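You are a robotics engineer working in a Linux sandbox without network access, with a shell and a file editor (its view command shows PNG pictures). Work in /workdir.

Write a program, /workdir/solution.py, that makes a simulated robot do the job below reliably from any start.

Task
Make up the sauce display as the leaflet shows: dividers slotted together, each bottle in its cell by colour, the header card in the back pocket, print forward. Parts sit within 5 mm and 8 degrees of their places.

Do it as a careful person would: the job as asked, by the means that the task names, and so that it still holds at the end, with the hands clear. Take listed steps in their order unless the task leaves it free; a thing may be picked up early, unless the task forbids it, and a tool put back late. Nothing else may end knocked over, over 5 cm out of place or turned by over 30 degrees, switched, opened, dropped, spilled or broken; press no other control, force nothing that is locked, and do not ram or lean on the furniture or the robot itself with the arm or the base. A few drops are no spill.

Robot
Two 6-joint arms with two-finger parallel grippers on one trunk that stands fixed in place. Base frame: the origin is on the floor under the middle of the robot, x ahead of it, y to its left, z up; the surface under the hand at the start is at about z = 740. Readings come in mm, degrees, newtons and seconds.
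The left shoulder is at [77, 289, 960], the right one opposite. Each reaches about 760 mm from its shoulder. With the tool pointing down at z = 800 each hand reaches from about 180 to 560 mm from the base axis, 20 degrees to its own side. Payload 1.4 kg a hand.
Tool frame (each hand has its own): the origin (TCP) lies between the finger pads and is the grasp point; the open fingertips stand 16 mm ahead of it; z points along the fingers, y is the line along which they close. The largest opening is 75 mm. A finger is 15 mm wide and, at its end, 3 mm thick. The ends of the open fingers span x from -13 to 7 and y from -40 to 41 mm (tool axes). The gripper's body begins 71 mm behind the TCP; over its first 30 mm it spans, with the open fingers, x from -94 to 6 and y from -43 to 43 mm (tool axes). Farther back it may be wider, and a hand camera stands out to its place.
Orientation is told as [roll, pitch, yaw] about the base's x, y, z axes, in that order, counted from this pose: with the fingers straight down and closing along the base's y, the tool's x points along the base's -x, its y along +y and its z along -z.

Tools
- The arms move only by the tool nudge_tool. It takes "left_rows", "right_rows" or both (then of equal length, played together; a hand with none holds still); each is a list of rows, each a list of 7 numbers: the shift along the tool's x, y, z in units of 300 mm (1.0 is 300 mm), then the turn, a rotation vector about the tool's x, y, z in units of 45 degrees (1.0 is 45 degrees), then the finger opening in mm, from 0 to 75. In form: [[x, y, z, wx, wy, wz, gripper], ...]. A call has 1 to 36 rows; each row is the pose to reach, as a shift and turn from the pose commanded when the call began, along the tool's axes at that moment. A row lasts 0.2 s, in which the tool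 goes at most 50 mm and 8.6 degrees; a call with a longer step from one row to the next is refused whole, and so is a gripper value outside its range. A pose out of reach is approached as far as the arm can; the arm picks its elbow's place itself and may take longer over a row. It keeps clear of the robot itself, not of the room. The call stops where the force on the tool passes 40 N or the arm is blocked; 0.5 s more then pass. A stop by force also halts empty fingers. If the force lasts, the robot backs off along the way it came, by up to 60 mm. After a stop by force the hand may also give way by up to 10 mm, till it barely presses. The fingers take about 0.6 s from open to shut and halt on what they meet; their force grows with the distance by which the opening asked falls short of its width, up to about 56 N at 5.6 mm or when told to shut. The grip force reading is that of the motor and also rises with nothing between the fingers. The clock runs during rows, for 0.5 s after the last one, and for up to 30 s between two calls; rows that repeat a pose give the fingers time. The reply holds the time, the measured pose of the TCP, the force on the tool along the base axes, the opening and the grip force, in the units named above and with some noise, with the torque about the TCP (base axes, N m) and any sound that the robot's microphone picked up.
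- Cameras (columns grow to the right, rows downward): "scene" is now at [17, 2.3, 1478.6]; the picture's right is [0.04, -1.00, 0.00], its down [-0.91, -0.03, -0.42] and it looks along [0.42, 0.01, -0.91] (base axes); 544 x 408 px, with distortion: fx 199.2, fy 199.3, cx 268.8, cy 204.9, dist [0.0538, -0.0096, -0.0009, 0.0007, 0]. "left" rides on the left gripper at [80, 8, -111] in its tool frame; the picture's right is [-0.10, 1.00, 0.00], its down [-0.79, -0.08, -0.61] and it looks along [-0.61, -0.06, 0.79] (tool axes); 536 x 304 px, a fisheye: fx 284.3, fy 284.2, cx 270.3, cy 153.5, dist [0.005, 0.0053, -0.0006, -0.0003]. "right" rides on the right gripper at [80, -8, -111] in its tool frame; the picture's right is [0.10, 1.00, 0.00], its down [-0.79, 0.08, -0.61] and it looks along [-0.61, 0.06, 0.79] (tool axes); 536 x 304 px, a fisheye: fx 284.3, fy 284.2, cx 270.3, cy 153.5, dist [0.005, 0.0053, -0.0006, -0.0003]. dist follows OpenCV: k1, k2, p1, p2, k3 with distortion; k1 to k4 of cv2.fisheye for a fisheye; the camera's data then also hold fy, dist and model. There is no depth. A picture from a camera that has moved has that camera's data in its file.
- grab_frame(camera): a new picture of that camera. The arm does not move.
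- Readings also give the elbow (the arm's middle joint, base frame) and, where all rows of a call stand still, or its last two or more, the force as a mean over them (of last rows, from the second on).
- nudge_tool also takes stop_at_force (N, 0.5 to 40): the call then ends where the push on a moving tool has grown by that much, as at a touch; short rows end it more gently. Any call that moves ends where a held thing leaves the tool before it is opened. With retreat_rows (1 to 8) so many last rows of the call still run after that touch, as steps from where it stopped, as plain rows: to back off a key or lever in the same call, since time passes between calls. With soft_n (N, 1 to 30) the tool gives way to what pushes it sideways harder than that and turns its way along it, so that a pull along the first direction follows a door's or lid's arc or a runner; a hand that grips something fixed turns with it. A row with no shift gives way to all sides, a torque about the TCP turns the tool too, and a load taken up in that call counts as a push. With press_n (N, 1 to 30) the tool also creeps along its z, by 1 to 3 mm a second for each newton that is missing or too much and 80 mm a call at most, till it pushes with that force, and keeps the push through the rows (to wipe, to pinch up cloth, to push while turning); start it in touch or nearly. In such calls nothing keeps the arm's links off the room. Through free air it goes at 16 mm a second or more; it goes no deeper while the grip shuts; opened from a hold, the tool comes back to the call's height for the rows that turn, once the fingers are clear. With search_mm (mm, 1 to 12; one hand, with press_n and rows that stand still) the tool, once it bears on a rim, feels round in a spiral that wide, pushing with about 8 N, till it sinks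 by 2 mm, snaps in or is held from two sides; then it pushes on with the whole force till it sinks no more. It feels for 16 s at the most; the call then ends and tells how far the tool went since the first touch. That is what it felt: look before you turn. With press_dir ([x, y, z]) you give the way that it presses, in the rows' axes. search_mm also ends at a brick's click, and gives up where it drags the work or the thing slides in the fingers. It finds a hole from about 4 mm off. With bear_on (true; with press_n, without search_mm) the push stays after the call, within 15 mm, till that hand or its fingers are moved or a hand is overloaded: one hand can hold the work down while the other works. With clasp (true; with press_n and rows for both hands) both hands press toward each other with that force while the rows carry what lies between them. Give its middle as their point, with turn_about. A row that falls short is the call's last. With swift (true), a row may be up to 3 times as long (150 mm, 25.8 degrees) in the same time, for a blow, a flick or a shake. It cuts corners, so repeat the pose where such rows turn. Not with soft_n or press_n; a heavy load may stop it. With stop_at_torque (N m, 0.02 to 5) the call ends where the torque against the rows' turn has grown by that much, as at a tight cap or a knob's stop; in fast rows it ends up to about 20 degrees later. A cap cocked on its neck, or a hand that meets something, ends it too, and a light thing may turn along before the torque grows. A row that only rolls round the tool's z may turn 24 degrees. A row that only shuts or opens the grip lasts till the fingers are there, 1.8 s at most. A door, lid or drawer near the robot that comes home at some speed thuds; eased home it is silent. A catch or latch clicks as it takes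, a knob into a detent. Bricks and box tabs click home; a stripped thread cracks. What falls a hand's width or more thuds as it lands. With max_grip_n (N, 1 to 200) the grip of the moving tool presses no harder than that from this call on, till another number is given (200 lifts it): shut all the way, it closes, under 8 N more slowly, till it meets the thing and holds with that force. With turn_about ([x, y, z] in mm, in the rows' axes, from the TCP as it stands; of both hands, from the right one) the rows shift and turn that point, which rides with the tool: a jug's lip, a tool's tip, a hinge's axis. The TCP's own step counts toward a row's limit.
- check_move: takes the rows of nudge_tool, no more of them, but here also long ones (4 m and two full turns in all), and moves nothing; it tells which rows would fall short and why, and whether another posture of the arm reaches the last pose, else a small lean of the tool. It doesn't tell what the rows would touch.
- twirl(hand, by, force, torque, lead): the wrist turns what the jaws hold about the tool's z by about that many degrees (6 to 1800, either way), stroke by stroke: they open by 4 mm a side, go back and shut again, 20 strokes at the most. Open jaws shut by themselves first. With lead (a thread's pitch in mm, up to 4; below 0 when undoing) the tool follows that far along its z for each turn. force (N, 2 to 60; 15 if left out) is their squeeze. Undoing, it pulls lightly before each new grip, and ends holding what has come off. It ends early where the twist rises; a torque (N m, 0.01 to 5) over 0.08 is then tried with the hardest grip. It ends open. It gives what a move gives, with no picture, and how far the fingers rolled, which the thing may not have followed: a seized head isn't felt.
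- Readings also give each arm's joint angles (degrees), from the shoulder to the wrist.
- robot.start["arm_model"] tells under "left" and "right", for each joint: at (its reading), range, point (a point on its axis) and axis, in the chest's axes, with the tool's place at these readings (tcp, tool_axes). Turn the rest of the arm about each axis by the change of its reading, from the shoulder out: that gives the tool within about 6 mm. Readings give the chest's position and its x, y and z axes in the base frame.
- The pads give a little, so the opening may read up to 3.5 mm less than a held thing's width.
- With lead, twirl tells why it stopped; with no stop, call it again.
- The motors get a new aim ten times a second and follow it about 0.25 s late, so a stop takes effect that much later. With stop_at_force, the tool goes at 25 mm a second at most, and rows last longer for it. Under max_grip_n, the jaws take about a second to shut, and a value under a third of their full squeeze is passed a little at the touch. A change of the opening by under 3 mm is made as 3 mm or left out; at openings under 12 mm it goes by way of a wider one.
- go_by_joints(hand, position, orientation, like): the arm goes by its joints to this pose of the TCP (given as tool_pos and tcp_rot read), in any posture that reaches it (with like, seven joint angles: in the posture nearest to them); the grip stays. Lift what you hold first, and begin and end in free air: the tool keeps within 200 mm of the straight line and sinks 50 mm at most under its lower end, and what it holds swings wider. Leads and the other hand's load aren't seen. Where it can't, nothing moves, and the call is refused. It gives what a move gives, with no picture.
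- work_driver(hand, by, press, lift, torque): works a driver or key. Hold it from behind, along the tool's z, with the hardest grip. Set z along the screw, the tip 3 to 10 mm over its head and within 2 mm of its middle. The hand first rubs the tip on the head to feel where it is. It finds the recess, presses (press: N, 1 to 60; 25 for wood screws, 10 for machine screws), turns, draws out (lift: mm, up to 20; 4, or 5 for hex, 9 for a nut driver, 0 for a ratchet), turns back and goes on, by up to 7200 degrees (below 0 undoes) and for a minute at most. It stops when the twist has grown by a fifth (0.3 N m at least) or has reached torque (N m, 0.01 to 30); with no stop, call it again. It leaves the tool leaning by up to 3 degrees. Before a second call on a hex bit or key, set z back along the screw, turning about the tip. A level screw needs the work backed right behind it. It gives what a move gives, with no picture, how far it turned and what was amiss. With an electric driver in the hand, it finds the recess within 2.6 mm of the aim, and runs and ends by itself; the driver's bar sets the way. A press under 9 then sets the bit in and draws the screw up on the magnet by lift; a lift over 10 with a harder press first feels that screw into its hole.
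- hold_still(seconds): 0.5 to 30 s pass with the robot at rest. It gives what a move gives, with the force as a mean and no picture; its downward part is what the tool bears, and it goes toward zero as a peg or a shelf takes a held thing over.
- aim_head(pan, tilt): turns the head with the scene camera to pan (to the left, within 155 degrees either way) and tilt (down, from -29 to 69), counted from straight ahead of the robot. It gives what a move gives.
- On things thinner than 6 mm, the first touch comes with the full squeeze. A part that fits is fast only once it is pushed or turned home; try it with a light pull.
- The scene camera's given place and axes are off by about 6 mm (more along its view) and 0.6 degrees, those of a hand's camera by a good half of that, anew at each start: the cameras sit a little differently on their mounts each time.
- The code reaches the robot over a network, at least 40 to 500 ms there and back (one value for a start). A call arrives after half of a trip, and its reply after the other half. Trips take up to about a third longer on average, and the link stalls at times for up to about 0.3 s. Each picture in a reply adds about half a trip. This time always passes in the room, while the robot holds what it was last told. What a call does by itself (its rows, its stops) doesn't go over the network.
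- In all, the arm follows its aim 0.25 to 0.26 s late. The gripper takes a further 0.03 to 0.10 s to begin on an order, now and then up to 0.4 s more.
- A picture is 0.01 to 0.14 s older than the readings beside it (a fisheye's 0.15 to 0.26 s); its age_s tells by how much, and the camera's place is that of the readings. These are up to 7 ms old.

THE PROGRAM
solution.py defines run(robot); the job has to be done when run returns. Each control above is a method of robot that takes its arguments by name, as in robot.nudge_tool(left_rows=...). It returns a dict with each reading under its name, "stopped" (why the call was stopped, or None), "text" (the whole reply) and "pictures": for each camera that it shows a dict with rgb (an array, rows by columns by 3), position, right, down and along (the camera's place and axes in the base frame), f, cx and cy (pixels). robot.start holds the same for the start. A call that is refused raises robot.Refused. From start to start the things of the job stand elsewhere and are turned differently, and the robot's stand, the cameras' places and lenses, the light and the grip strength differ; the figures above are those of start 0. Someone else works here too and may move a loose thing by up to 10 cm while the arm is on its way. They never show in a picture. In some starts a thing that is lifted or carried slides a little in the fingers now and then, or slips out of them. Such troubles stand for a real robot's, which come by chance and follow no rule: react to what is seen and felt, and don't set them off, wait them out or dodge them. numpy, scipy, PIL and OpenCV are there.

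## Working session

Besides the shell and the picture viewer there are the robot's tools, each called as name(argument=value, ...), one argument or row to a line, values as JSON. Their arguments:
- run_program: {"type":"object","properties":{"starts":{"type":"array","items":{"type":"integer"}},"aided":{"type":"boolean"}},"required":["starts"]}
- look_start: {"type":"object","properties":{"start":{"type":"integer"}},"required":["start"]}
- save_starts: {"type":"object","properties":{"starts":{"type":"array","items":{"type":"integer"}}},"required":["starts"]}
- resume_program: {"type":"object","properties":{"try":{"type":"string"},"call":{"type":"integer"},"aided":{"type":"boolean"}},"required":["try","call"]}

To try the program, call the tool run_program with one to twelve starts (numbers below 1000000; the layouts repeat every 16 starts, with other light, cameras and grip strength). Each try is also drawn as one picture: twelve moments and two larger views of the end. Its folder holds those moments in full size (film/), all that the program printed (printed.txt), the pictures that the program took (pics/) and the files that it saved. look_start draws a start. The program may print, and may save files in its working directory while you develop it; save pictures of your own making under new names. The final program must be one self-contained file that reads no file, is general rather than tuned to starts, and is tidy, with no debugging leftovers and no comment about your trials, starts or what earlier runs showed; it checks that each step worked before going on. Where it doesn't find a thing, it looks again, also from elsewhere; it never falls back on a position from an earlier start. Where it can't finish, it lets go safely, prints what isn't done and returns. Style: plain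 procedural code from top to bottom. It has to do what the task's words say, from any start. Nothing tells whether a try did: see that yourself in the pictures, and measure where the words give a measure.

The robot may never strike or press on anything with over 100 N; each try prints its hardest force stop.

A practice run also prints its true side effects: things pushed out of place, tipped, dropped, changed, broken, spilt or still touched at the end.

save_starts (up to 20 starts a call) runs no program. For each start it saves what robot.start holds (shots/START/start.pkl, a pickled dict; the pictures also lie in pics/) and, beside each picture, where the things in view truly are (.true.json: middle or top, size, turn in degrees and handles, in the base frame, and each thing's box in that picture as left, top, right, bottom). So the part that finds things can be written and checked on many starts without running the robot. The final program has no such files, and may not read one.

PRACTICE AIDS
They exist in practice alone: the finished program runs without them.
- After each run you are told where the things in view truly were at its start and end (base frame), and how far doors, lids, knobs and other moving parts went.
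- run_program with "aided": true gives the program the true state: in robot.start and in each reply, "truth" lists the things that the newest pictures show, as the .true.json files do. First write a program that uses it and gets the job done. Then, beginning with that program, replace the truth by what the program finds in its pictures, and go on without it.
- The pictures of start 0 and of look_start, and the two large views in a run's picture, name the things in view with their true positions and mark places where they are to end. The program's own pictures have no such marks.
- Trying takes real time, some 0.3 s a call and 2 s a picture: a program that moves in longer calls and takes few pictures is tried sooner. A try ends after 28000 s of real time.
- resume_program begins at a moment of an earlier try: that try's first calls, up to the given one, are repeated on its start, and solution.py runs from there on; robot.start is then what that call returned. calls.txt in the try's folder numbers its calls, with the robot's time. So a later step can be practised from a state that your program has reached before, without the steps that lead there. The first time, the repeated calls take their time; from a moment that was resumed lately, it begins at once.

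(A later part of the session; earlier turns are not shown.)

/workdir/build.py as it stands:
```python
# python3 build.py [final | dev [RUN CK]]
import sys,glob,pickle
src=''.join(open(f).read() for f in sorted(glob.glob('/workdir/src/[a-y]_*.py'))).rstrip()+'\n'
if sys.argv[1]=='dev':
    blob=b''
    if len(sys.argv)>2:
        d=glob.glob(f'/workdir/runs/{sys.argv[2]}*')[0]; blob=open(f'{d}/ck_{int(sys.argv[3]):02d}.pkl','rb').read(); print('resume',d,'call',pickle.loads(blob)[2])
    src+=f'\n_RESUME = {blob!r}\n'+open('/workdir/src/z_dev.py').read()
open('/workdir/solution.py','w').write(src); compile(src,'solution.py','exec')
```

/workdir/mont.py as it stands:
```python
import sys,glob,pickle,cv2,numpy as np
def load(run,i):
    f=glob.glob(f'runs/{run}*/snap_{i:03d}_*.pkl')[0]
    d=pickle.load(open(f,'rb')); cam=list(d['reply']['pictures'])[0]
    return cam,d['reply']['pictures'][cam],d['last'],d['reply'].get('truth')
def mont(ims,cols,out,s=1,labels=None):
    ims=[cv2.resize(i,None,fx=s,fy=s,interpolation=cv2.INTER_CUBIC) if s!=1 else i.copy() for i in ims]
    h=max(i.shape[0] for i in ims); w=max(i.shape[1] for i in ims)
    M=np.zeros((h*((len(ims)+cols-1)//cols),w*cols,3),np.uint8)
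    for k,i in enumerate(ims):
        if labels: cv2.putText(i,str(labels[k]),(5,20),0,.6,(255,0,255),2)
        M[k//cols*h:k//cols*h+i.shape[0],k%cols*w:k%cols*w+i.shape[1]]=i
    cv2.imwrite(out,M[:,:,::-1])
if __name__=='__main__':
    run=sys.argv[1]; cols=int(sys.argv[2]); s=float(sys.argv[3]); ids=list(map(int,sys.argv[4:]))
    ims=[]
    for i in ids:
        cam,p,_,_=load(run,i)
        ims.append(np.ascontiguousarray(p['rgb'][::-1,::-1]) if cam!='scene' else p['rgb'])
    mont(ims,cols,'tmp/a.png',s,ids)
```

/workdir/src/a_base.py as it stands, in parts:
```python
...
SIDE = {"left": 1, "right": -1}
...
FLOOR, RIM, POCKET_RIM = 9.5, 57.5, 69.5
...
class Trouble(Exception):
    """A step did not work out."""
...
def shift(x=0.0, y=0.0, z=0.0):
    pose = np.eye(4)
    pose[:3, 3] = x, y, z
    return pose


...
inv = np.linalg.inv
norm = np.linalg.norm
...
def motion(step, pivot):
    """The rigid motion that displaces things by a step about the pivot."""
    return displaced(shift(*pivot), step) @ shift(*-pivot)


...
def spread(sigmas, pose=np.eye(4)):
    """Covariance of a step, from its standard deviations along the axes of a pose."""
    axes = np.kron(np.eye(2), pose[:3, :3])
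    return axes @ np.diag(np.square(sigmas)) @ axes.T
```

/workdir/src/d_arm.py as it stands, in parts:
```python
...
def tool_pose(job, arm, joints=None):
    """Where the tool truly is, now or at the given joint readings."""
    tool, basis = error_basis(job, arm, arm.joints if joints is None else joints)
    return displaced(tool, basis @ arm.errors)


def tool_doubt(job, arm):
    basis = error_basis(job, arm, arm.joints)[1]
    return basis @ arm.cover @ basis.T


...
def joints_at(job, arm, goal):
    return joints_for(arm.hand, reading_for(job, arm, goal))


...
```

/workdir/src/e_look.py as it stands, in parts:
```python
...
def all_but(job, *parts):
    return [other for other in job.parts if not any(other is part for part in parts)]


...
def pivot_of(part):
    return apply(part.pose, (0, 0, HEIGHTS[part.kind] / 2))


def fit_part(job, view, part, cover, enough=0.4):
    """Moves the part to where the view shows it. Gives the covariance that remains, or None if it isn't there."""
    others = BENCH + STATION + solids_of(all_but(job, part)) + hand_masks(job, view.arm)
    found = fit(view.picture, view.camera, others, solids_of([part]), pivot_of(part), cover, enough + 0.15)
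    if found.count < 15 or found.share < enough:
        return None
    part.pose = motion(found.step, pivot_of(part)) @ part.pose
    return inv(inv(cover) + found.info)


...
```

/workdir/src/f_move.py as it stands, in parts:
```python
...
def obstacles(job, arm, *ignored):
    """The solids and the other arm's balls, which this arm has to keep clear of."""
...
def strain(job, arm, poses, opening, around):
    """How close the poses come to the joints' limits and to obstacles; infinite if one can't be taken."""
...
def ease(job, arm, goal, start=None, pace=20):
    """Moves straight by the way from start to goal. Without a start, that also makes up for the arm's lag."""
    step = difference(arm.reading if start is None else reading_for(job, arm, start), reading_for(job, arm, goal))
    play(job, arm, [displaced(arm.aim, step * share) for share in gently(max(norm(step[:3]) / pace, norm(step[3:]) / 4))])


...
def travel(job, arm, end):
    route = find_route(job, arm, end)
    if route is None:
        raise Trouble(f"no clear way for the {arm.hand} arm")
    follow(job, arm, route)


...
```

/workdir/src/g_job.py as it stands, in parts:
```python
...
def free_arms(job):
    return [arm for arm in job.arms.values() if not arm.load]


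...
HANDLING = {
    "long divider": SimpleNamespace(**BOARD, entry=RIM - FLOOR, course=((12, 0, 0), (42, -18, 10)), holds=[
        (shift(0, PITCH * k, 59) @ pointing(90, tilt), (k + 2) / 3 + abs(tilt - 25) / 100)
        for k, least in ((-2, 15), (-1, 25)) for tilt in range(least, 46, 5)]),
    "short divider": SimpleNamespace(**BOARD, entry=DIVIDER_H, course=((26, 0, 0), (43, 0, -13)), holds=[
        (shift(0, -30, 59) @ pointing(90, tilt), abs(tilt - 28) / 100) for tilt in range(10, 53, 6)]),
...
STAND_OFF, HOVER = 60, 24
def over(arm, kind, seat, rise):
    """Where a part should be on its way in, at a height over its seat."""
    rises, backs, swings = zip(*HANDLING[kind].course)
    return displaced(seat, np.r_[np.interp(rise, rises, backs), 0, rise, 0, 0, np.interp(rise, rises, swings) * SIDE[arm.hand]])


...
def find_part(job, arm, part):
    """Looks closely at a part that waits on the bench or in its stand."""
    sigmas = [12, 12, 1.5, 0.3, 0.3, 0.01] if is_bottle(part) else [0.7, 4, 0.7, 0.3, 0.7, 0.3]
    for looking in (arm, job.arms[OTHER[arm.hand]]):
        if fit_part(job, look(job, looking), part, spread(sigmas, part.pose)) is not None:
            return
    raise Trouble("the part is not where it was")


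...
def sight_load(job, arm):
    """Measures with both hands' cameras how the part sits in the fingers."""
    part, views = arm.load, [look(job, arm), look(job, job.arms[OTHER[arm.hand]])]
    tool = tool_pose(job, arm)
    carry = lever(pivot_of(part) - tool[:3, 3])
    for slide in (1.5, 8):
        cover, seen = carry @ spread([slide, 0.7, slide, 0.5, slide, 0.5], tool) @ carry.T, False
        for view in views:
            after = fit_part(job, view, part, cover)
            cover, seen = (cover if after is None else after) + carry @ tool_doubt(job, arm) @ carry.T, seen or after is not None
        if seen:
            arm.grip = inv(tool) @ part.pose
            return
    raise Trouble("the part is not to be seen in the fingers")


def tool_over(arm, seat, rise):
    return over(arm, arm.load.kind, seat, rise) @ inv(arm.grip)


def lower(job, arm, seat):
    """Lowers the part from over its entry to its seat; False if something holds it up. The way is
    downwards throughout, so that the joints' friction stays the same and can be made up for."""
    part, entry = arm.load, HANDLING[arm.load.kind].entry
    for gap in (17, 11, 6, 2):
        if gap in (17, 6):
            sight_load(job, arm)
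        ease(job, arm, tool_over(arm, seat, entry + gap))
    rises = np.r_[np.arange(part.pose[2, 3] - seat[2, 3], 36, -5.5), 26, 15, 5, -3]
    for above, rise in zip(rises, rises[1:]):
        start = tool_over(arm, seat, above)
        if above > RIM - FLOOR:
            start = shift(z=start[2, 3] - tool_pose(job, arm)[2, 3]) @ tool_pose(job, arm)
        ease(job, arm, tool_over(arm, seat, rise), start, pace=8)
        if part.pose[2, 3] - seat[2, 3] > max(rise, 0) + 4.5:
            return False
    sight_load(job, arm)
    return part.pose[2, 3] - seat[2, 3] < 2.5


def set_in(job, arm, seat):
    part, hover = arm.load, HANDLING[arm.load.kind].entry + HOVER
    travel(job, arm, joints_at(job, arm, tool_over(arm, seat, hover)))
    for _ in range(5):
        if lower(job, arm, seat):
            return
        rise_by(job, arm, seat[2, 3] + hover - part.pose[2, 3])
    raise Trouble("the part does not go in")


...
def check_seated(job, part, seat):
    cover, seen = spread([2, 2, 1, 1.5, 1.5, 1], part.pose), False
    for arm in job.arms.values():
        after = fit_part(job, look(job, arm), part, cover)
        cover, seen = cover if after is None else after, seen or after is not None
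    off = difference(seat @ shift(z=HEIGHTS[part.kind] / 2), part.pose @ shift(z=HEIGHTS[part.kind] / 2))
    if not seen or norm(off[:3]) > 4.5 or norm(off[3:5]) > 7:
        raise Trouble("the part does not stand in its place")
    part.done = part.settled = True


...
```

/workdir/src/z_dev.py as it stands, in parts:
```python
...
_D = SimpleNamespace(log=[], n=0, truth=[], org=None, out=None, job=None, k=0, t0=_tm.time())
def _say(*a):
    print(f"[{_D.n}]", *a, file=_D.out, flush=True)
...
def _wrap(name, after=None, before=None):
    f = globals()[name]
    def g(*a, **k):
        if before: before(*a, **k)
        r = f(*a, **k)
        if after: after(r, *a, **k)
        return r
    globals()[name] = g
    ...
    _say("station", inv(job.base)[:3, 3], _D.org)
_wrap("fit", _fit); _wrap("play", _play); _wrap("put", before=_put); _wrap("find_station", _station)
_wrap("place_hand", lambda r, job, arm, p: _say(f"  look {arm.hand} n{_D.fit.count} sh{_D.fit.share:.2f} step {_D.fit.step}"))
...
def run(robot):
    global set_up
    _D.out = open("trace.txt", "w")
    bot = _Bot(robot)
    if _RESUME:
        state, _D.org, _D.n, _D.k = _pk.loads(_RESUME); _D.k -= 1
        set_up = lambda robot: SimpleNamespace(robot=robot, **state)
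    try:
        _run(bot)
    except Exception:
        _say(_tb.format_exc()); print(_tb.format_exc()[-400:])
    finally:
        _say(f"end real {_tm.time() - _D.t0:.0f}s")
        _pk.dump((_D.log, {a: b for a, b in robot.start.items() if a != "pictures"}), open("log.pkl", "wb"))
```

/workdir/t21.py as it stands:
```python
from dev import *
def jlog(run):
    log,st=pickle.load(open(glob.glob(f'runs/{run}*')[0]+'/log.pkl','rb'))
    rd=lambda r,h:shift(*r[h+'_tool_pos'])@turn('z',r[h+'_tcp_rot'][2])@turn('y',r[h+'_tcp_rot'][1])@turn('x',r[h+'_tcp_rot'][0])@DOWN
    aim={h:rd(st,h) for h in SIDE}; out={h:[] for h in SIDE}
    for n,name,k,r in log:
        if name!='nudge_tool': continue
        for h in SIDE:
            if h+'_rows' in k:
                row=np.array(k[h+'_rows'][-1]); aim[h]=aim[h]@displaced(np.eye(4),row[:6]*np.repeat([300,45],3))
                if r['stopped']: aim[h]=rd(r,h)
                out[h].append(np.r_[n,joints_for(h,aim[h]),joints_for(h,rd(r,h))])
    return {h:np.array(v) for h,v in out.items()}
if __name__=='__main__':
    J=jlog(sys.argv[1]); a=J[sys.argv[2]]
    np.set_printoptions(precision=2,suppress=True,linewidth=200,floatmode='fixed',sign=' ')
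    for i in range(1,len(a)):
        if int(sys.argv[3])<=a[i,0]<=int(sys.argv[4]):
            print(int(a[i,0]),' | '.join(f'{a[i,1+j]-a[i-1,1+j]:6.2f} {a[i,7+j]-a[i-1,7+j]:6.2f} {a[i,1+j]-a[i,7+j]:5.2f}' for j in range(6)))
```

```bash
cd /workdir; sed -n '/===== ck 2/,$p' runs/009_start0/trace.txt | cut -c1-190 | head -32; python3 - <<'E'
import cv2,numpy as np,glob
f=sorted(glob.glob('runs/009_start0/pics/07[78]*.png')); print(f)
cv2.imwrite('tmp/a.png',np.hstack([cv2.resize(cv2.imread(x)[::-1,::-1],None,fx=1.4,fy=1.4) for x in f]))
E
```

```text
[63] ===== ck 2 short divider real 123s
[63] plan left cost 2.21 hold [  0. -30.  59.] tilt 28 angle 180 skew 0 part [ 95. 195.   6.]
[63] -- take
[64]    L n8 at [ 34.5 195.7 147.6] lag [ 1.8 -1.4 -0.1  0.1 -0.1  0.5] F[-4.6  1.3 -1.3] gap 30.2 t107.9 
[65]    L n4 at [ 36.9 194.7 121.3] lag [-0.6 -0.3 -3.6  0.2  0.2  0.4] F[0.  0.5 0.7] gap 30.2 t109.3 
[66]   look left n730 sh0.90 step [-0.3  0.4  0.3  0.2 -0.   0. ]
[66]   part short divider by left  n88 sh0.84 step [-0.3  0.1 -0.   0.3  0.  -0. ] foot [ 94.7 195.2   6. ] up [ 0.  -0.3] est-true [-0.3  0.1 -0. ] tilt 0 yaw 0.0
[67]    L n4 at [ 44.8 194.6  92.2] lag [ 3.3  0.1 -0.7  0.2 -0.4  0.5] F[-2.2 -0.9  0.3] gap 30.2 t110.8 
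[68]   look left n618 sh0.92 step [ 0.2  0.7  0.5  0.1 -0.1  0.1]
[68]   part short divider by left  n90 sh0.76 step [-0.1  0.  -0.  -0.1 -0.  -0. ] foot [ 94.6 195.2   6. ] up [-0.  -0.2] est-true [-0.4  0.1 -0. ] tilt 0 yaw 0.0
[69]    L n3 at [ 59.2 193.7  77.8] lag [ 2.2  1.6 -1.1  0.2 -0.3  0.1] F[-1.2  0.1 -0.1] gap 30.2 t112.2 
[70]    L n3 at [ 63.  196.3  71.3] lag [ 1.   0.4 -2.1  0.3 -0.1 -0.1] F[-4.9  0.6  0.8] gap 30.2 t113.4 
[71]    L n3 at [ 64.3 195.1  64.7] lag [ 1.4  0.4 -1.8  0.3  0.  -0.1] F[-1.9  0.9  0.9] gap 30.2 t114.6 
[72]    L n2 at [ 64.7 195.6  63.8] lag [ 1.  -0.1 -0.9 -0.   0.   0. ] F[-1.5  0.6  0.6] gap 2.5 t117.1 
[73]    L n6 at [ 63.4 195.8  95.6] lag [ 1.1 -0.2  5.1 -0.1 -0.5  0.1] F[-0.8  0.2 -1. ] gap 2.5 t118.9  foot [ 92.8 196.3  37.5]
[73] -- set_in
[74]    L n7 at [ 15.2 208.1 211.4] lag [-0.6 -0.5  4.  -0.  -0.2 -0. ] F[ 0.7  0.8 -0.8] gap 2.5 t121.0  foot [ 44.3 208.6 153.2]
[75]    L n7 at [-29.6  78.4 191.3] lag [ 0.6 -0.9 -2.   0.2  0.   0.1] F[-3.3  3.1 -0.2] gap 2.5 t123.0  foot [ -0.4  71.5 133.5]
[76]    L n4 at [-28.8  77.7 162.6] lag [-0.2 -0.  -3.3  0.3  0.1  0.2] F[0.3 0.8 0.5] gap 2.5 t124.4  foot [  0.5  70.6 104.9]
[76] -- lower
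[77]   look left n851 sh0.85 step [-0.  -0.6  0.3 -0.1  0.   0. ]
[78]   look right n869 sh0.94 step [ 0.1 -0.1 -0.   0.   0.   0. ]
[78]   part short divider by left NO n5 sh0.00 step [ 0.  0. -0.  0. -0.  0.] foot [  0.5  71.2 104.6] up [-0.1  0.2] est-true [-1.5  0.4 -0.4] tilt 0 yaw -13.0
[78]   part short divider by right NO n0 sh0.00 step [0. 0. 0. 0. 0. 0.] foot [  0.5  71.2 104.6] up [-0.1  0.2] est-true [-1.5  0.4 -0.4] tilt 0 yaw -13.0
[78]   part short divider by left NO n5 sh0.00 step [-0.  0. -0.  0.  0.  0.] foot [  0.5  71.2 104.6] up [-0.1  0.2] est-true [-1.5  0.4 -0.4] tilt 0 yaw -13.0
[78]   part short divider by right NO n0 sh0.00 step [0. 0. 0. 0. 0. 0.] foot [  0.5  71.2 104.6] up [-0.1  0.2] est-true [-1.5  0.4 -0.4] tilt 0 yaw -13.0
[78] TROUBLE the part is not to be seen in the fingers 
[78] Traceback (most recent call last):
  File "solution.py", line 1214, in run
    _run(bot)
    ~~~~^^^^^
  File "solution.py", line 1132, in run
['runs/009_start0/pics/077_left.png', 'runs/009_start0/pics/078_right.png']
```

View /workdir/tmp/a.png

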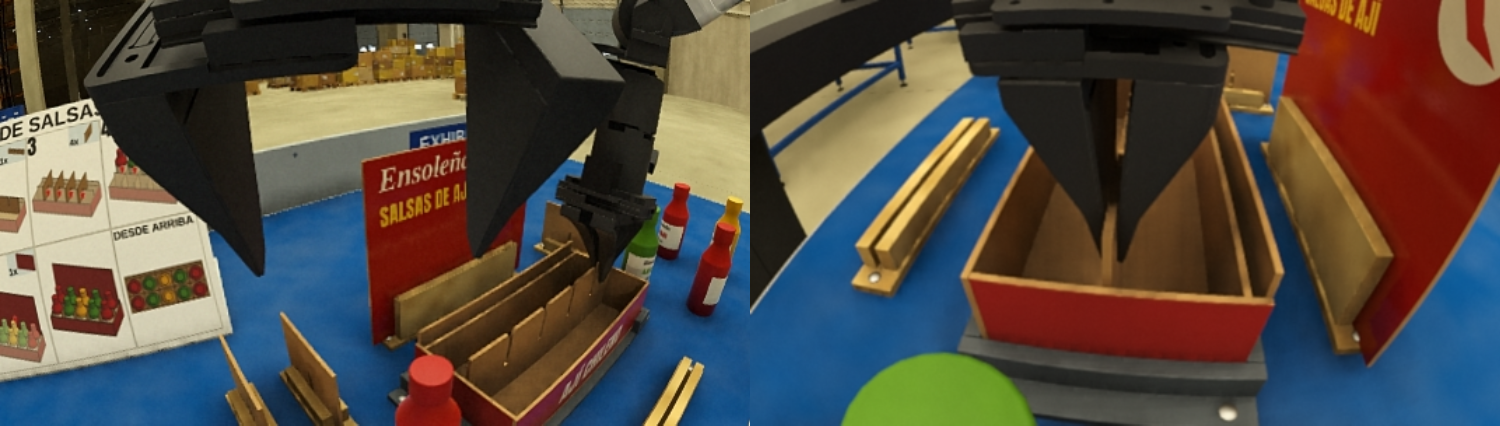

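```bash
cd /workdir; python3 - <<'E'
p='src/g_job.py'; s=open(p).read()
s=s.replace('''            arm.grip = inv(tool) @ part.pose
            return
    raise Trouble("the part is not to be seen in the fingers")
''','''            arm.grip = inv(tool) @ part.pose
            return


def show_load(job, arm, seat):
    """Holds the part in front of the tray, where the other hand's camera sees it past its shut fingers."""
    around = obstacles(job, arm)
    poses = [shift(x, y * SIDE[arm.hand] - seat[1, 3], z) @ seat @ inv(arm.grip) for x, y, z in product((-112, -135), (20, 60, 100), (30, 50))]
    cost, pose = min(((strain(job, arm, [pose], arm.gap, around), pose) for pose in poses), key=lambda option: option[0])
    if cost < np.inf:
        travel(job, arm, joints_at(job, arm, pose))
        sight_load(job, arm)
''')
s=s.replace('''    travel(job, arm, joints_at(job, arm, tool_over(arm, seat, hover)))
    for _ in range(5):
''','''    for _ in range(5):
        if not free_arms(job):
            show_load(job, arm, seat)
        travel(job, arm, joints_at(job, arm, tool_over(arm, seat, hover)))
''')
open(p,'w').write(s)
E
python3 build.py dev 009 2; head -5 runs/009_start0/calls.txt; sed -n 60,66p runs/009_start0/calls.txt | cut -c1-150; ls runs/009_start0/pics | tail -8
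```

```text
resume /workdir/runs/009_start0 call 63
1 1.4 s nudge_tool
2 6.0 s nudge_tool
3 8.3 s nudge_tool
4 8.4 s grab_frame
5 10.6 s nudge_tool
60 104.4 s grab_frame
61 104.6 s grab_frame
62 104.9 s grab_frame
63 105.2 s grab_frame
64 107.9 s nudge_tool
65 109.3 s nudge_tool
66 109.3 s grab_frame
081_left.json
081_left.png
084_left.json
084_left.png
095_left.json
095_left.png
096_right.json
096_right.png
```

resume_program(
  try="009_start0",
  call=63,
  aided=true,
)

```text
start 0: the program ran to its end; ended at 459 s after 257 calls; force stops 0; side effects: show bottle4 is still touched; picture: runs/010_start0/film.png
truly, at the start (base frame, mm): long divider middle [335.0, 0.0, 780.0], turned -90.0 degrees; short divider middle [560.0, 250.0, 780.0], turned 0.0 degrees; short divider middle [560.0, 195.0, 780.0], turned 0.0 degrees; short divider middle [560.0, -195.0, 780.0], turned 0.0 degrees; short divider middle [560.0, -250.0, 780.0], turned 0.0 degrees; header card middle [590.0, 0.0, 838.0], turned -90.0 degrees; red sauce bottle middle [296.0, 321.0, 796.0], turned 138.0 degrees; red sauce bottle middle [453.0, 165.0, 796.0], turned -80.0 degrees; green sauce bottle middle [330.0, 227.0, 796.0], turned 64.0 degrees; green sauce bottle middle [504.0, 392.0, 796.0], turned -19.0 degrees; yellow sauce bottle middle [360.0, -342.0, 796.0], turned 110.0 degrees; yellow sauce bottle middle [468.0, 279.0, 796.0], turned -118.0 degrees; green sauce bottle middle [454.0, -191.0, 796.0], turned -95.0 degrees; green sauce bottle middle [568.0, -394.0, 796.0], turned -22.0 degrees; red sauce bottle middle [358.0, -215.0, 796.0], turned -60.0 degrees; red sauce bottle middle [444.0, -329.0, 796.0], turned 129.0 degrees
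truly, at the end (base frame, mm): long divider middle [466.0, 0.0, 784.0], turned -90.0 degrees; short divider middle [466.0, 23.0, 784.0], turned 1.0 degrees; short divider middle [466.0, 70.0, 784.0], turned 0.0 degrees; short divider middle [466.0, -24.0, 784.0], turned 0.0 degrees; short divider middle [466.0, -71.0, 784.0], turned 0.0 degrees; header card middle [590.0, 0.0, 838.0], turned -90.0 degrees; red sauce bottle middle [296.0, 321.0, 796.0], turned 138.0 degrees; red sauce bottle middle [453.0, 165.0, 796.0], turned -80.0 degrees; green sauce bottle middle [330.0, 227.0, 796.0], turned 64.0 degrees; green sauce bottle middle [504.0, 392.0, 796.0], turned -19.0 degrees; yellow sauce bottle middle [489.0, -2.0, 898.0], turned 140.0 degrees; yellow sauce bottle middle [468.0, 279.0, 796.0], turned -118.0 degrees; green sauce bottle middle [454.0, -191.0, 796.0], turned -95.0 degrees; green sauce bottle middle [568.0, -394.0, 796.0], turned -22.0 degrees; red sauce bottle middle [358.0, -215.0, 796.0], turned -60.0 degrees; red sauce bottle middle [444.0, -329.0, 796.0], turned 129.0 degrees
~~^^^^^^^^^^^^^^^^^^^^^^^^^^^^^^^^^^^^^
  File "solution.py", line 1186, in g
    r = f(*a, **k)
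  File "solution.py", line 1096, in put
    set_in(job, plan.arm, plan.seat)
    ~~~~~~^^^^^^^^^^^^^^^^^^^^^^^^^^
  File "solution.py", line 1186, in g
    r = f(*a, **k)
  File "solution.py", line 1066, in set_in
    raise Trouble("the part does not go in")
<run_path>.Trouble: the part does not go in
```

```bash
cd /workdir; cat > tr.sh <<'E'
#!/bin/bash
# tr.sh RUN CK [END] : compact trace
d=$(ls -d runs/$1* | head -1); e=${3:-$(($2+1))}
sed -n "/===== ck $2 /,/===== ck $e /p" $d/trace.txt | grep -v '  look \|survey' | sed -E 's/ +/ /g; s/\[ /[/g; s/ t[0-9.]+ / /; s/ F\[[^]]*\]//; s/ at \[[^]]*\](.*foot)/\1/' | cut -c1-170
E
chmod +x tr.sh; grep "=====\|plan\|-- lower\|TROUBLE" runs/010_start0/trace.txt | cut -c1-120; ./tr.sh 010 6 | head -70
```

```text
[63] ===== ck 2 short divider real 75s
[63] plan left cost 2.21 hold [  0. -30.  59.] tilt 28 angle 180 skew 0 part [ 95. 195.   6.]
[80] -- lower
[106] ===== ck 3 short divider real 168s
[111] plan right cost 1.00 hold [  0. -30.  59.] tilt 28 angle 180 skew 0 part [  95. -250.    6.]
[125] -- lower
[149] ===== ck 4 short divider real 235s
[153] plan left cost 1.40 hold [  0. -30.  59.] tilt 22 angle 180 skew 0 part [ 95. 250.   6.]
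[166] -- lower
[190] ===== ck 5 short divider real 306s
[194] plan right cost 1.32 hold [  0. -30.  59.] tilt 16 angle 180 skew 0 part [  95. -195.    6.]
[207] -- lower
[231] ===== ck 6 yellow real 378s
[235] plan right cost 0.44 hold [  0.   0. 105.] tilt 25 angle 0 skew 0 part [-104.5 -342.5    0. ]
[247] -- lower
[261] -- lower
[276] -- lower
[289] -- lower
[307] -- lower
[320] TROUBLE the part does not go in 
    set_in(job, plan.arm, plan.seat)
[231] ===== ck 6 yellow real 378s
[232] L n20 at [-262.9 524.5 277.4] lag [-1. 0.4 2.8 0.4 -0. 0.2] gap 74.9 
[233] R n4 at [-30.6 -24. 132.8] lag [0.6 0.7 5.3 0.3 -0.3 -0. ] gap 18.4 
[234] R n29 at [-260.4 -522.7 277.4] lag [-1. 1. 0.5 0.4 -0.1 -0.1] gap 18.4 
[235] plan right cost 0.44 hold [0. 0. 105.] tilt 25 angle 0 skew 0 part [-104.5 -342.5 0. ]
[235] -- watch
[236] L n20 at [-4.2 207.9 216.5] lag [0.5 -0.4 -0.9 -0.2 -0.1 0. ] gap 74.9 
[236] -- take
[237] R n12 at [-130.2 -342.8 159.4] lag [0.4 0.2 0.1 0. -0.3 -0.2] gap 61.9 
[238] part yellow by right n289 sh0.71 step [-0. 0.9 1.1 -0. 0.1 -0. ] foot [-104.6 -341.7 1.1] up [0.1 0. ] est-true [0.5 0.4 1.1] tilt 0 yaw 110.0
[239] R n4 at [-117.5 -342. 138.4] lag [-1.1 0.6 -1.6 -0.2 0.3 0. ] gap 61.9 
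[240] part yellow by right n284 sh0.70 step [0. 0.1 -0.2 -0.1 0.1 0. ] foot [-104.6 -341.6 0.9] up [0.1 0.1] est-true [0.5 0.5 0.9] tilt 0 yaw 110.0
[241] R n4 at [-111.8 -341. 117.1] lag [0.3 -0.1 -0.1 -0.1 0. 0.1] gap 61.9 
[242] R n3 at [-106.6 -341.1 111.8] lag [-0. -0.4 -0.6 -0. 0.2 0. ] gap 61.9 
[243] R n3 at [-105.3 -341.3 105.6] lag [0.9 -0.6 -0.3 0. -0.1 0. ] gap 61.9 
[244] R n2 at [-105.6 -341.2 104.8] lag [1.2 -0.7 0.5 -0.1 -0.1 0.2] gap 24.1 
[245] R n5 lag [4.5 -0.9 6.6 -0.2 -1.1 -0. ] gap 24.1 foot [-111.2 -340.3 24.1]
[245] -- set_in
[246] R n7 lag [3. -0.5 7. -0.3 -1.5 0.1] gap 24.1 foot [-117. -339.9 136.7]
[247] R n18 lag [3.9 2.1 3.1 0.3 -0.7 0.2] gap 24.1 foot [19.7 -3.5 98.5]
[247] -- lower
[249] part yellow by right n282 sh0.50 step [-0.2 -0.4 0. -0.3 0.3 0. ] foot [19.3 -4.8 98.8] up [0.9 0.8] est-true [-1.8 -0. 1.8] tilt 1 yaw 140.0
[249] part yellow by left n248 sh0.76 step [0.9 0.6 -1.2 -0.1 0. 0. ] foot [20.1 -4.3 97.6] up [0.9 0.9] est-true [-1. 0.6 0.6] tilt 1 yaw 140.0
[250] R n3 lag [2.4 2.1 4.6 0.8 -0.9 0.1] gap 24.1 foot [25.8 -1.2 93.1]
[251] R n3 lag [2.2 2.3 10.9 1. -1.4 0.1] gap 24.1 foot [24. -0.7 82.2]
[253] part yellow by right n282 sh0.49 step [-0.7 -0.5 0.8 0. 0.1 0. ] foot [22.8 -1. 82.7] up [0.5 0.2] est-true [-1.7 0.2 1.7] tilt 0 yaw 140.0
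[253] part yellow by left n248 sh0.82 step [0.8 0.6 -1.2 -0.1 0. 0. ] foot [23.6 -0.5 81.5] up [0.6 0.3] est-true [-0.9 0.8 0.5] tilt 0 yaw 140.0
[254] R n3 lag [2.3 1.9 9.2 0.9 -1.2 -0. ] gap 24.1 foot [24.8 0.2 85.2]
[255] R n3 lag [2.4 2. 9.3 0.8 -1.2 -0.2] gap 24.1 foot [24.6 -0.3 79.4]
[256] R n3 lag [3.2 2.6 6.5 0.9 -1.2 -0.3] gap 24.1 foot [23.9 -1. 76.8]
[257] R n3 lag [3. 1.3 5.8 0.6 -0.9 -0.2] gap 24.1 foot [25.4 1.4 71.9]
[258] R n3 lag [3.4 1.4 7.1 0.5 -0.9 -0. ] gap 24.1 foot [24.3 -0.3 65.1]
[259] R n3 lag [2.4 0.7 1.2 0.1 -0.5 0.2] gap 24.1 foot [26.4 1. 65.3]
[260] R n6 lag [1.9 1.9 4.7 0.4 -0.7 -0.1] gap 24.1 foot [23.3 -1.3 101.9]
[261] R n3 lag [2.1 1.4 4.1 0.4 -0.7 0. ] gap 24.1 foot [21.3 -2.5 97.5]
[261] -- lower
[263] part yellow by right n281 sh0.51 step [-1. -0.8 1.2 -0.2 0.3 0. ] foot [19.6 -3.2 98.8] up [1. 0.6] est-true [-1.4 -0.6 0.8] tilt 0 yaw 140.0
[263] part yellow by left n247 sh0.75 step [0.8 0.5 -0.9 -0. -0.1 -0. ] foot [20.4 -2.8 97.9] up [1. 0.7] est-true [-0.7 -0.1 -0.1] tilt 0 yaw 140.0
[264] R n3 lag [2.7 2.7 8.4 1. -1.5 0.2] gap 24.1 foot [22.7 -2.8 90.4]
[265] R n3 lag [2.2 2.6 10.6 1. -1.4 0.3] gap 24.1 foot [25.3 -0.3 86.4]
[267] part yellow by right n281 sh0.50 step [-0.7 -0.5 1. -0. 0.1 0. ] foot [23.9 -0.8 87. ] up [0.1 0.1] est-true [-2.1 -0.7 1. ] tilt 1 yaw 140.0
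[267] part yellow by left n248 sh0.73 step [0.8 0.5 -0.8 0.1 -0.1 -0. ] foot [24.8 -0.2 86.2] up [-0.1 0. ] est-true [-1.3 -0.2 0.2] tilt 1 yaw 140.0
[268] R n3 lag [2.4 1.6 10. 0.9 -1.3 0.3] gap 24.1 foot [24.8 0.7 84.1]
[269] R n3 lag [2.6 1.7 9.4 0.8 -1.2 0. ] gap 24.1 foot [24.5 -0. 80. ]
[270] R n3 lag [2.8 1.3 6.3 0.6 -1.2 -0.2] gap 24.1 foot [24.5 0.4 77.7]
[271] R n3 lag [2.6 0.9 4.9 0.4 -1.2 -0.2] gap 24.1 foot [25. 0.4 73.5]
[272] R n3 lag [3. 1.4 6.6 0.4 -1.4 -0.1] gap 24.1 foot [23.9 -0.8 66.4]
[273] R n3 lag [3.5 1.8 7.2 0.4 -1.4 -0.1] gap 24.1 foot [24.1 -0.8 60.3]
[274] R n3 lag [2.4 1.4 4.5 0.3 -1.1 -0.1] gap 24.1 foot [26.4 0.3 57.5]
[275] R n6 lag [2.9 1.3 4.7 0.5 -0.6 -0. ] gap 24.1 foot [22.7 -1.7 101.9]
[276] R n3 lag [2.8 0.9 6.8 0.7 -0.8 -0. ] gap 24.1 foot [20.4 -2.5 94.9]
[276] -- lower
[278] part yellow by right n282 sh0.50 step [-0.8 -0.5 0.9 -0. 0.1 0. ] foot [19.6 -3.4 96. ] up [0.9 0.7] est-true [-1.5 0.3 1. ] tilt 0 yaw 140.0
[278] part yellow by left n248 sh0.71 step [0.8 0.5 -0.9 -0. -0. -0. ] foot [20.4 -2.9 95.1] up [0.9 0.7] est-true [-0.7 0.8 0.1] tilt 0 yaw 140.0
[279] R n3 lag [2.8 1.9 9.3 0.9 -1.3 0. ] gap 24.1 foot [23.8 -1.7 92. ]
[280] R n3 lag [2.5 2. 10. 1. -1.6 -0. ] gap 24.1 foot [24.4 -0.7 87.9]
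[282] part yellow by right n281 sh0.50 step [-0.8 -0.5 0.9 -0. 0.1 0. ] foot [23. -1.4 88.2] up [0.5 0.3] est-true [-1.6 -0.1 1.2] tilt 1 yaw 140.0
[282] part yellow by left n248 sh0.73 step [0.8 0.6 -1. -0. -0.1 -0. ] foot [23.9 -0.8 87.1] up [0.4 0.3] est-true [-0.8 0.5 0.1] tilt 1 yaw 140.0
[283] R n3 lag [3. 2.1 9.9 1.1 -1.4 0. ] gap 24.1 foot [24.6 -0.4 83.7]
[284] R n3 lag [3.1 2.2 10. 1.1 -1.3 0.1] gap 24.1 foot [24.9 -0.5 79.4]
[285] R n3 lag [2.4 1.9 6.9 0.8 -1. 0. ] gap 24.1 foot [25.9 0.5 77. ]
[286] R n3 lag [2.9 1.8 7.3 0.9 -0.9 0.1] gap 24.1 foot [24.2 -0.4 71.1]
[287] R n3 lag [2. 1.1 3.7 0.7 -0.7 0.1] gap 24.1 foot [26. 0.7 69.2]
[288] R n5 lag [1.2 2. 4.8 0.6 -0.7 0.1] gap 24.1 foot [23.7 -2.1 101.9]
[289] R n3 lag [2.9 2. 9.6 0.8 -1. -0. ] gap 24.1 foot [19.8 -3.9 92.1]
[289] -- lower
[291] part yellow by right n282 sh0.50 step [-0.7 -0.5 0.9 0.2 -0.1 -0. ] foot [19.6 -3.8 93.2] up [0.9 0.6] est-true [-1.6 -0.2 2.2] tilt 0 yaw 140.0
[291] part yellow by left n248 sh0.71 step [0.6 0.5 -1.2 -0.2 0.2 -0. ] foot [19.9 -3.5 92.1] up [1.1 0.9] est-true [-1. 0.4 1. ] tilt 0 yaw 140.0
[292] R n3 lag [2.5 2. 10.2 1.1 -1.4 0. ] gap 24.1 foot [24.3 -0.9 94. ]
[293] R n3 lag [2.8 1.9 10.3 1.2 -1.6 -0. ] gap 24.1 foot [24. -0.6 88.4]
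```

```bash
cd /workdir; python3 - <<'E'
from dev import *
log,st=pickle.load(open('runs/010_start0/log.pkl','rb'))
for n,name,k,r in log:
    if name=='nudge_tool' and 243<=n<=275 and 'right_rows' in k:
        rows=np.array(k['right_rows']); 
        print(n,len(rows),(rows[-1,:6]*np.repeat([300,45],3)).round(1),np.array(r['right_joint angles'])[[0,1,3,4,5,6]],np.array(r['right_wrist_force']),np.array(r['right_wrist_torque']),r['clock'])
print([r['text'] for n,name,k,r in log if n==251][0])
E
sed -i "s/aim={h:rd(st,h) for h in SIDE}/aim={h:rd(st,h) for h in SIDE}; aim=globals().get('AIM0',aim)/" t21.py
python3 - <<'E'
import sys; sys.path.insert(0,'/workdir')
import t21,pickle,numpy as np
st=pickle.load(open('/workdir/runs/010_start0/ck_02.pkl','rb'))[0]
t21.AIM0={h:a.aim for h,a in st['arms'].items()}
a=t21.jlog('010')['right']
for i in range(1,len(a)):
    if 243<=a[i,0]<=288: print(int(a[i,0]),' | '.join(f'{a[i,1+j]-a[i-1,1+j]:6.2f} {a[i,7+j]-a[i-1,7+j]:6.2f} {a[i,1+j]-a[i,7+j]:5.2f}' for j in range(6)))
E
```

```text
243 3 [ 0.8 -0.2  6.4 -0.1  0.2  0.1] [ -9.3   1.3 136.3  15.8  86.7  -4.9] [-0.8  0.4  0.6] [ 0.02 -0.01 -0.02] 375.7
244 2 [0. 0. 0. 0. 0. 0.] [ -9.3   1.5 136.3  15.8  86.7  -4.8] [-0.9  0.  -0.3] [ 0.   -0.01 -0.02] 378.3
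245 5 [-12.2   1.  -26.9   0.    0.1   0.2] [ -9.2  -1.7 133.   23.4  86.8  -4.7] [ 0.6 -1.4 -2.3] [-0.02 -0.02 -0.01] 379.9
246 7 [ -46.7    2.2 -103.4   -0.1    1.1    0. ] [ -9.3  -7.3 111.1  52.4  86.7  -4.7] [-0.2 -0.3 -2.4] [-0.02 -0.04  0.01] 382.1
247 18 [-75.8 356.3  89.  -14.3  -0.8 -26.6] [35.9 43.5 53.6 56.6 92.5  9.4] [-1.7 -1.2 -1.3] [0.   0.   0.03] 386.3
250 3 [-1.8  0.7  4.2 -0.5 -1.2 -0.1] [35.9 43.8 54.3 54.8 92.3  9.1] [ 2.1  0.8 -0.6] [-0.02  0.02 -0.02] 388.1
251 3 [ 3.4  0.5  3.3 -0.3 -0.4  0.2] [35.8 43.1 57.8 51.9 92.1  9.2] [4. 3. 0.] [-0.06  0.03  0.01] 389.3
254 3 [-0.9 -0.4 -1.9 -0.  -0.6  0.1] [35.9 42.1 59.1 50.9 92.1  9.2] [ 3.1  1.9 -0.2] [-0.03  0.01 -0.02] 391.0
255 3 [ 2.9 -0.6  4.9  0.1  0.2  0.1] [35.8 42.1 60.4 49.7 92.1  9.2] [ 1.8  2.  -1. ] [-0.02  0.03  0.02] 392.2
256 3 [ 2.6 -0.2  4.9  0.1  0.1  0.1] [35.8 41.9 61.2 49.1 92.1  9.2] [-0.4 -0.4 -1. ] [-0.01 -0.01  0.03] 393.4
257 3 [ 1.9 -0.   5.3  0.  -0.   0.1] [36.  42.  62.2 47.6 92.2  9.5] [ 0.5  0.6 -0.2] [-0.04  0.1  -0.03] 394.6
258 3 [ 3.3 -1.3  4.5  0.1  0.4 -0.1] [35.9 42.1 63.6 46.6 92.2  9.4] [-7.  -4.2 -2.7] [ 0.08 -0.01 -0.01] 395.7
259 3 [ 2.3 -0.3  5.1 -0.   0.1 -0.2] [35.8 42.1 63.7 46.  92.1  9.4] [ 1.1  0.  -0.4] [-0.02  0.01 -0.05] 396.9
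260 6 [-17.    2.2 -36.1   0.    0.5   0.2] [35.8 42.7 54.1 55.7 92.1  9.4] [-3.3 -3.1 -1.9] [ 0.01 -0.05  0.03] 398.7
261 3 [ 3.7 -0.6  3.7  0.1  0.5 -0.2] [35.8 42.8 54.7 55.5 92.2  9.4] [ 1.4  0.9 -0.3] [ 0.05  0.05 -0.02] 399.9
264 3 [-1.  -0.2  4.1 -0.2 -1.2 -0. ] [35.7 42.7 56.7 53.5 92.1  9.3] [-4.  -3.4 -3.5] [0. 0. 0.] 401.7
265 3 [-0.2  0.9  2.1 -0.2 -0.9 -0.1] [35.8 42.  59.1 50.8 92.2  9.3] [-4.5 -3.6 -2.7] [ 0.04  0.   -0.02] 402.9
268 3 [ 1.4 -0.3  2.3 -0.   0.1 -0. ] [35.9 41.9 59.7 50.2 92.2  9.3] [ 2.4  1.8 -0.8] [-0.04  0.    0.  ] 404.6
269 3 [ 2.5 -1.1  3.8 -0.   0.2 -0. ] [35.7 41.8 60.8 49.2 91.8  9. ] [-1.  -0.3 -2.1] [-0.02 -0.07 -0.03] 405.8
270 3 [ 2.6 -0.2  4.9  0.3  0.1  0.2] [35.8 41.9 61.2 48.8 91.9  9. ] [ 0.3  0.3 -0.7] [-0.01  0.02  0.03] 407.0
271 3 [ 2.7 -0.7  4.8  0.3  0.1  0.2] [35.8 41.9 62.1 47.8 92.   9.3] [ 1.5  0.4 -0.1] [0.   0.01 0.02] 408.2
272 3 [ 3.  -0.4  4.6  0.1  0.1 -0.1] [35.8 42.  63.6 46.6 92.   9.3] [ 1.3  0.3 -1.1] [-0.01  0.02  0.05] 409.4
273 3 [ 2.2  0.1  5.1  0.  -0.2 -0.1] [35.8 42.1 64.9 45.2 92.2  9.3] [ 0.7  0.8 -0.7] [-0.01  0.01 -0.03] 410.6
274 3 [ 2.2  0.   5.1 -0.  -0.  -0. ] [35.8 42.1 65.6 44.  92.2  9.3] [4.5 3.  0. ] [0.02 0.08 0.03] 411.8
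275 6 [-19.5   1.5 -40.1  -0.2   1.1   0.1] [35.9 42.6 54.3 55.6 92.2  9.2] [-2.8 -2.5 -3.4] [0.04 0.01 0.  ] 413.6
clock: 389.3
left_tool_pos: [462.3, 205.5, 959.0]
left_tcp_rot: [0.4, -31.4, -31.6]
left_wrist_force: [-1.1, 0.2, 0.8]
left_wrist_torque: [0.01, 0.01, -0.05]
left_finger_gap: 74.9
left_gripper_force: 0.0
left_joint angles: [11.0, 13.0, 0.0, 97.4, 39.7, 79.8, -17.8]
left_elbow: [138.0, 284.8, 1217.0]
right_tool_pos: [483.6, 7.5, 930.9]
right_tcp_rot: [2.7, -27.1, 25.5]
right_wrist_force: [4.0, 3.0, 0.0]
right_wrist_torque: [-0.06, 0.03, 0.01]
right_finger_gap: 24.1
right_gripper_force: 26.0
right_joint angles: [35.8, 43.1, 0.0, 57.8, 51.9, 92.1, 9.2]
right_elbow: [222.9, -182.9, 1153.2]
right joints allow a turn about the tool's z of: [110.0, -130.0]
chest position: [-0.0, -0.2, 960.0]
chest axes: [[1.0, 0.0, 0.0], [0.0, 1.0, 0.0], [0.0, 0.0, 1.0]]
head pan, tilt: [2.0, 65.1]
243  -0.03   0.05 -0.13 |   1.50   1.53  0.22 |   0.05   0.02 -0.13 |  -1.31  -1.06 -0.13 |   0.07  -0.07  0.11 |   0.04   0.03 -0.10
244  -0.00  -0.02 -0.11 |  -0.00   0.12  0.10 |   0.00   0.06 -0.19 |   0.00  -0.09 -0.05 |   0.00   0.01  0.10 |  -0.00   0.16 -0.26
245   0.11   0.04 -0.04 |  -3.90  -3.21 -0.59 |  -3.93  -3.33 -0.80 |   7.97   7.64  0.28 |  -0.10  -0.01  0.01 |   0.26  -0.01  0.01
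246   0.04  -0.01  0.01 |  -5.63  -5.54 -0.68 | -21.84 -21.99 -0.65 |  28.58  29.03 -0.18 |  -0.01  -0.00  0.00 |  -0.01   0.11 -0.11
247  45.17  45.22 -0.04 |  52.00  50.78  0.54 | -58.29 -57.50 -1.44 |   4.57   4.26  0.13 |  -5.73  -5.70 -0.03 |  13.89  14.01 -0.23
250  -0.06  -0.08 -0.01 |  -0.74   0.34 -0.54 |   2.33   0.63  0.25 |  -2.89  -1.79 -0.96 |   0.30   0.10  0.17 |  -0.16  -0.32 -0.07
251   0.03  -0.04  0.06 |  -1.18  -0.74 -0.98 |   3.20   3.76 -0.31 |  -2.49  -3.07 -0.39 |   0.18   0.32  0.02 |   0.16   0.14 -0.05
254  -0.03   0.01  0.03 |  -0.84  -0.99 -0.84 |   1.15   1.05 -0.20 |  -0.95  -0.87 -0.47 |  -0.08  -0.03 -0.02 |   0.04  -0.06  0.05
255  -0.02  -0.04  0.04 |   0.07  -0.03 -0.74 |   1.13   1.35 -0.42 |  -1.03  -1.22 -0.28 |  -0.06   0.03 -0.12 |   0.10  -0.02  0.18
256   0.02   0.02  0.04 |   0.09  -0.11 -0.54 |   1.07   0.76 -0.11 |  -1.08  -0.54 -0.82 |  -0.11  -0.09 -0.13 |   0.13   0.03  0.28
257   0.00   0.10 -0.06 |   0.22   0.03 -0.35 |   0.88   1.16 -0.38 |  -1.13  -1.60 -0.34 |  -0.02  -0.06 -0.10 |   0.10   0.32  0.07
258  -0.09  -0.08 -0.07 |   0.22   0.03 -0.16 |   0.77   1.43 -1.04 |  -0.60  -1.15  0.21 |   0.03  -0.01 -0.05 |  -0.21  -0.04 -0.10
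259  -0.01  -0.01 -0.06 |   0.28   0.00  0.11 |   0.76   0.05 -0.33 |  -0.94  -0.46 -0.27 |   0.03  -0.01 -0.01 |  -0.17   0.04 -0.31
260   0.06  -0.08  0.08 |   0.53   0.68 -0.04 | -10.14  -9.71 -0.76 |  10.10   9.83  0.00 |   0.01   0.11 -0.11 |   0.31  -0.09  0.09
261   0.01   0.07  0.01 |  -0.03   0.09 -0.16 |   1.06   0.73 -0.43 |  -0.53  -0.30 -0.23 |   0.01  -0.06 -0.05 |  -0.23  -0.07 -0.07
264  -0.06  -0.12  0.08 |  -0.80  -0.01 -0.95 |   2.45   1.79  0.23 |  -2.82  -1.97 -1.08 |   0.04  -0.02  0.01 |  -0.10  -0.04 -0.13
265   0.08   0.06  0.09 |  -0.88  -0.83 -0.99 |   2.18   2.58 -0.18 |  -2.26  -2.77 -0.57 |   0.05   0.01  0.05 |  -0.06  -0.03 -0.16
268  -0.04   0.10 -0.05 |   0.01  -0.06 -0.93 |   0.57   0.60 -0.20 |  -0.52  -0.64 -0.45 |   0.08  -0.06  0.19 |  -0.04   0.08 -0.28
269  -0.13  -0.19  0.01 |   0.03  -0.13 -0.76 |   0.94   1.14 -0.40 |  -0.80  -0.95 -0.30 |   0.13   0.40 -0.07 |  -0.11  -0.33 -0.05
270   0.07   0.06  0.03 |   0.16   0.05 -0.66 |   0.95   0.46  0.10 |  -0.97  -0.51 -0.76 |  -0.29  -0.03 -0.33 |   0.23   0.05  0.13
271   0.02  -0.00  0.06 |   0.13   0.09 -0.62 |   1.00   0.80  0.29 |  -0.98  -0.88 -0.86 |  -0.26  -0.14 -0.45 |   0.18   0.26  0.05
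272   0.03  -0.01  0.10 |   0.07   0.10 -0.65 |   1.09   1.37  0.01 |  -1.02  -1.16 -0.71 |  -0.12  -0.04 -0.53 |  -0.07   0.01 -0.04
273   0.06   0.05  0.11 |   0.06  -0.03 -0.56 |   1.19   1.45 -0.25 |  -1.40  -1.51 -0.60 |  -0.09  -0.09 -0.52 |  -0.08  -0.05 -0.06
274   0.02   0.00  0.13 |   0.20   0.12 -0.48 |   0.93   0.55  0.13 |  -1.18  -1.07 -0.71 |  -0.01  -0.06 -0.47 |  -0.01  -0.03 -0.04
275  -0.13   0.09 -0.09 |   0.97   0.41  0.08 | -12.13 -11.02 -0.98 |  12.22  11.43  0.08 |   0.47  -0.06  0.06 |   0.04   0.06 -0.06
276   0.03   0.07 -0.12 |  -0.25   0.18 -0.35 |   1.47   1.14 -0.65 |  -0.87  -0.72 -0.08 |   0.03   0.01  0.08 |   0.02   0.02 -0.05
279  -0.09  -0.21 -0.00 |  -0.66  -0.22 -0.78 |   1.56   1.23 -0.32 |  -2.05  -1.64 -0.50 |   0.11   0.20 -0.01 |  -0.05  -0.06 -0.05
280   0.12   0.07  0.05 |  -0.56  -0.10 -1.24 |   1.89   1.17  0.41 |  -1.84  -1.26 -1.08 |  -0.11  -0.02 -0.10 |   0.01  -0.04  0.01
283  -0.01   0.06 -0.02 |  -0.64  -0.90 -0.97 |   2.04   2.50 -0.05 |  -1.88  -2.19 -0.76 |  -0.02  -0.17  0.05 |   0.04   0.09 -0.05
284  -0.06  -0.03 -0.05 |   0.23   0.03 -0.76 |   0.51   0.93 -0.47 |  -0.60  -0.96 -0.40 |   0.14   0.01  0.18 |  -0.04  -0.03 -0.06
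285  -0.02  -0.06 -0.01 |   0.20  -0.00 -0.56 |   0.87   0.62 -0.22 |  -0.91  -0.85 -0.46 |   0.12   0.20  0.10 |  -0.01  -0.07  0.00
286   0.04   0.11 -0.08 |   0.23   0.17 -0.51 |   0.76   0.94 -0.41 |  -0.58  -0.68 -0.36 |  -0.09  -0.19  0.19 |   0.07   0.14 -0.07
287  -0.06  -0.04 -0.10 |   0.11   0.09 -0.49 |   1.07   0.37  0.29 |  -1.20  -0.77 -0.79 |   0.09   0.07  0.22 |  -0.06  -0.07 -0.06
288   0.10  -0.06  0.06 |   1.10   1.01 -0.40 |  -9.84  -9.40 -0.15 |   9.72   9.32 -0.39 |  -0.22  -0.12  0.12 |   0.06   0.02 -0.02
```

```bash
cd /workdir; python3 - <<'E'
p='src/g_job.py'; s=open(p).read()
a=s.index("def lower("); b=s.index("def set_in(")
s=s[:a]+'''def lower(job, arm, seat):
    """Lowers the part in small steps until it is down or bears on something; True if it is in its seat.
    Each step steers it back to its course, until the tray guides it."""
    part, entry = arm.load, HANDLING[arm.load.kind].entry
    looks, goal = [entry + 2 * HOVER, entry + 14], tool_pose(job, arm)
    for _ in range(40):
        if looks and part.pose[2, 3] - seat[2, 3] < looks[0]:
            sight_load(job, arm)
            looks.pop(0)
        rise, start = part.pose[2, 3] - seat[2, 3], tool_pose(job, arm)
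        if rise < 0.8 or arm.reading[2, 3] - arm.aim[2, 3] > 8:
            break
        aside = norm((over(arm, part.kind, seat, rise) - part.pose)[:2, 3])
        drop = 2 if entry + 1 < rise < entry + 9 and aside > 1.2 else 5.5 if rise > 36 or rise < 9 else 9
        if rise < RIM - FLOOR - 2:
            start = shift(z=start[2, 3] - goal[2, 3]) @ goal
        goal = tool_over(arm, seat, rise - drop)
        ease(job, arm, goal, start, pace=8)
    sight_load(job, arm)
    return part.pose[2, 3] - seat[2, 3] < 2.5


'''+s[b:]
s=s.replace("[12, 12, 1.5, 0.3, 0.3, 0.01]","[12, 12, 0.7, 0.3, 0.3, 0.01]")
s=s.replace("cover, seen = (cover if after is None else after) + carry @ tool_doubt(job, arm) @ carry.T, seen or after is not None","cover, seen = cover if after is None else after, seen or after is not None")
s=s.replace("carry @ spread([slide, 0.7, slide, 0.5, slide, 0.5], tool) @ carry.T","carry @ (spread([slide, 0.7, slide, 0.5, slide, 0.5], tool) + tool_doubt(job, arm)) @ carry.T")
open(p,'w').write(s)
p='src/e_look.py'; s=open(p).read()
s=s.replace('''    part.pose = motion(found.step, pivot_of(part)) @ part.pose
    return inv(inv(cover) + found.info)
''','''    sight = np.r_[pivot_of(part) - view.camera[:3, 3], 0, 0, 0]
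    trust = inv(np.eye(6) + found.info @ (spread([0.3, 0.3, 0.3, 0.15, 0.15, 0.15]) + np.outer(sight, sight) * 0.012 ** 2))
    after = inv(inv(cover) + trust @ found.info)
    part.pose = motion(after @ trust @ (inv(cover) + found.info) @ found.step, pivot_of(part)) @ part.pose
    return after
''').replace('''"""Moves the part to where the view shows it. Gives the covariance that remains, or None if it isn't there."""''','''"""Moves the part to where the view shows it, trusting it least along the line of sight.
    Gives the covariance that remains, or None if the part isn't there."""''')
open(p,'w').write(s)
p='src/z_dev.py'; s=open(p).read()
s=s.replace('''_wrap("fit", _fit);''','''def _keep(job, view, part, *a, **k):
    _D.snaps.append((_D.n, {c: d for c, d in view.picture.items() if c != "rgb"}, _D.np, view.camera, part.kind, part.pose.copy(),
                     [(p.kind, p.pose.copy()) for p in all_but(job, part)], [(h.gap, tool_pose(job, h), h is view.arm) for h in job.arms.values()], a, _D.truth))
_D.snaps = []; _D.np = 0
_wrap("fit_part", before=_keep)
_wrap("fit", _fit);''')
s=s.replace('''        _say(f"end real''','''        _pk.dump((_D.snaps, _D.org), open("snaps.pkl", "wb"))
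        _say(f"end real''')
open(p,'w').write(s)
E
python3 - <<'E'
import pickle,json
log,st=pickle.load(open('/workdir/runs/010_start0/log.pkl','rb'))
g=[(n,r) for n,name,k,r in log if name=='grab_frame'][-1]; print(g[0],g[1]['text'][:300],g[1]['pictures'])
E
ls runs/010_start0/pics | tail -2; cat runs/010_start0/pics/$(ls runs/010_start0/pics | tail -2 | head -1); python3 build.py dev 010 6
```

```text
313 taken {'left': {'position': array([ 357.9,  278.3, 1011.3]), 'right': array([0.5907, 0.8049, 0.0555]), 'down': array([ 0.2582, -0.2538,  0.9321]), 'along': array([ 0.7644, -0.5364, -0.3579]), 'f': 284.3, 'cx': 270.3, 'cy': 153.5, 'fy': 284.2, 'dist': array([ 0.005 ,  0.0053, -0.0006, -0.0003]), 'model': 'fisheye', 'age_s': 0.196}}
354_left.json
354_left.png
{"position": [357.9, 278.3, 1011.3], "right": [0.5907, 0.8049, 0.0555], "down": [0.2582, -0.2538, 0.9321], "along": [0.7644, -0.5364, -0.3579], "f": 284.3, "cx": 270.3, "cy": 153.5, "fy": 284.2, "dist": [0.005, 0.0053, -0.0006, -0.0003], "model": "fisheye", "age_s": 0.196}resume /workdir/runs/010_start0 call 231
```

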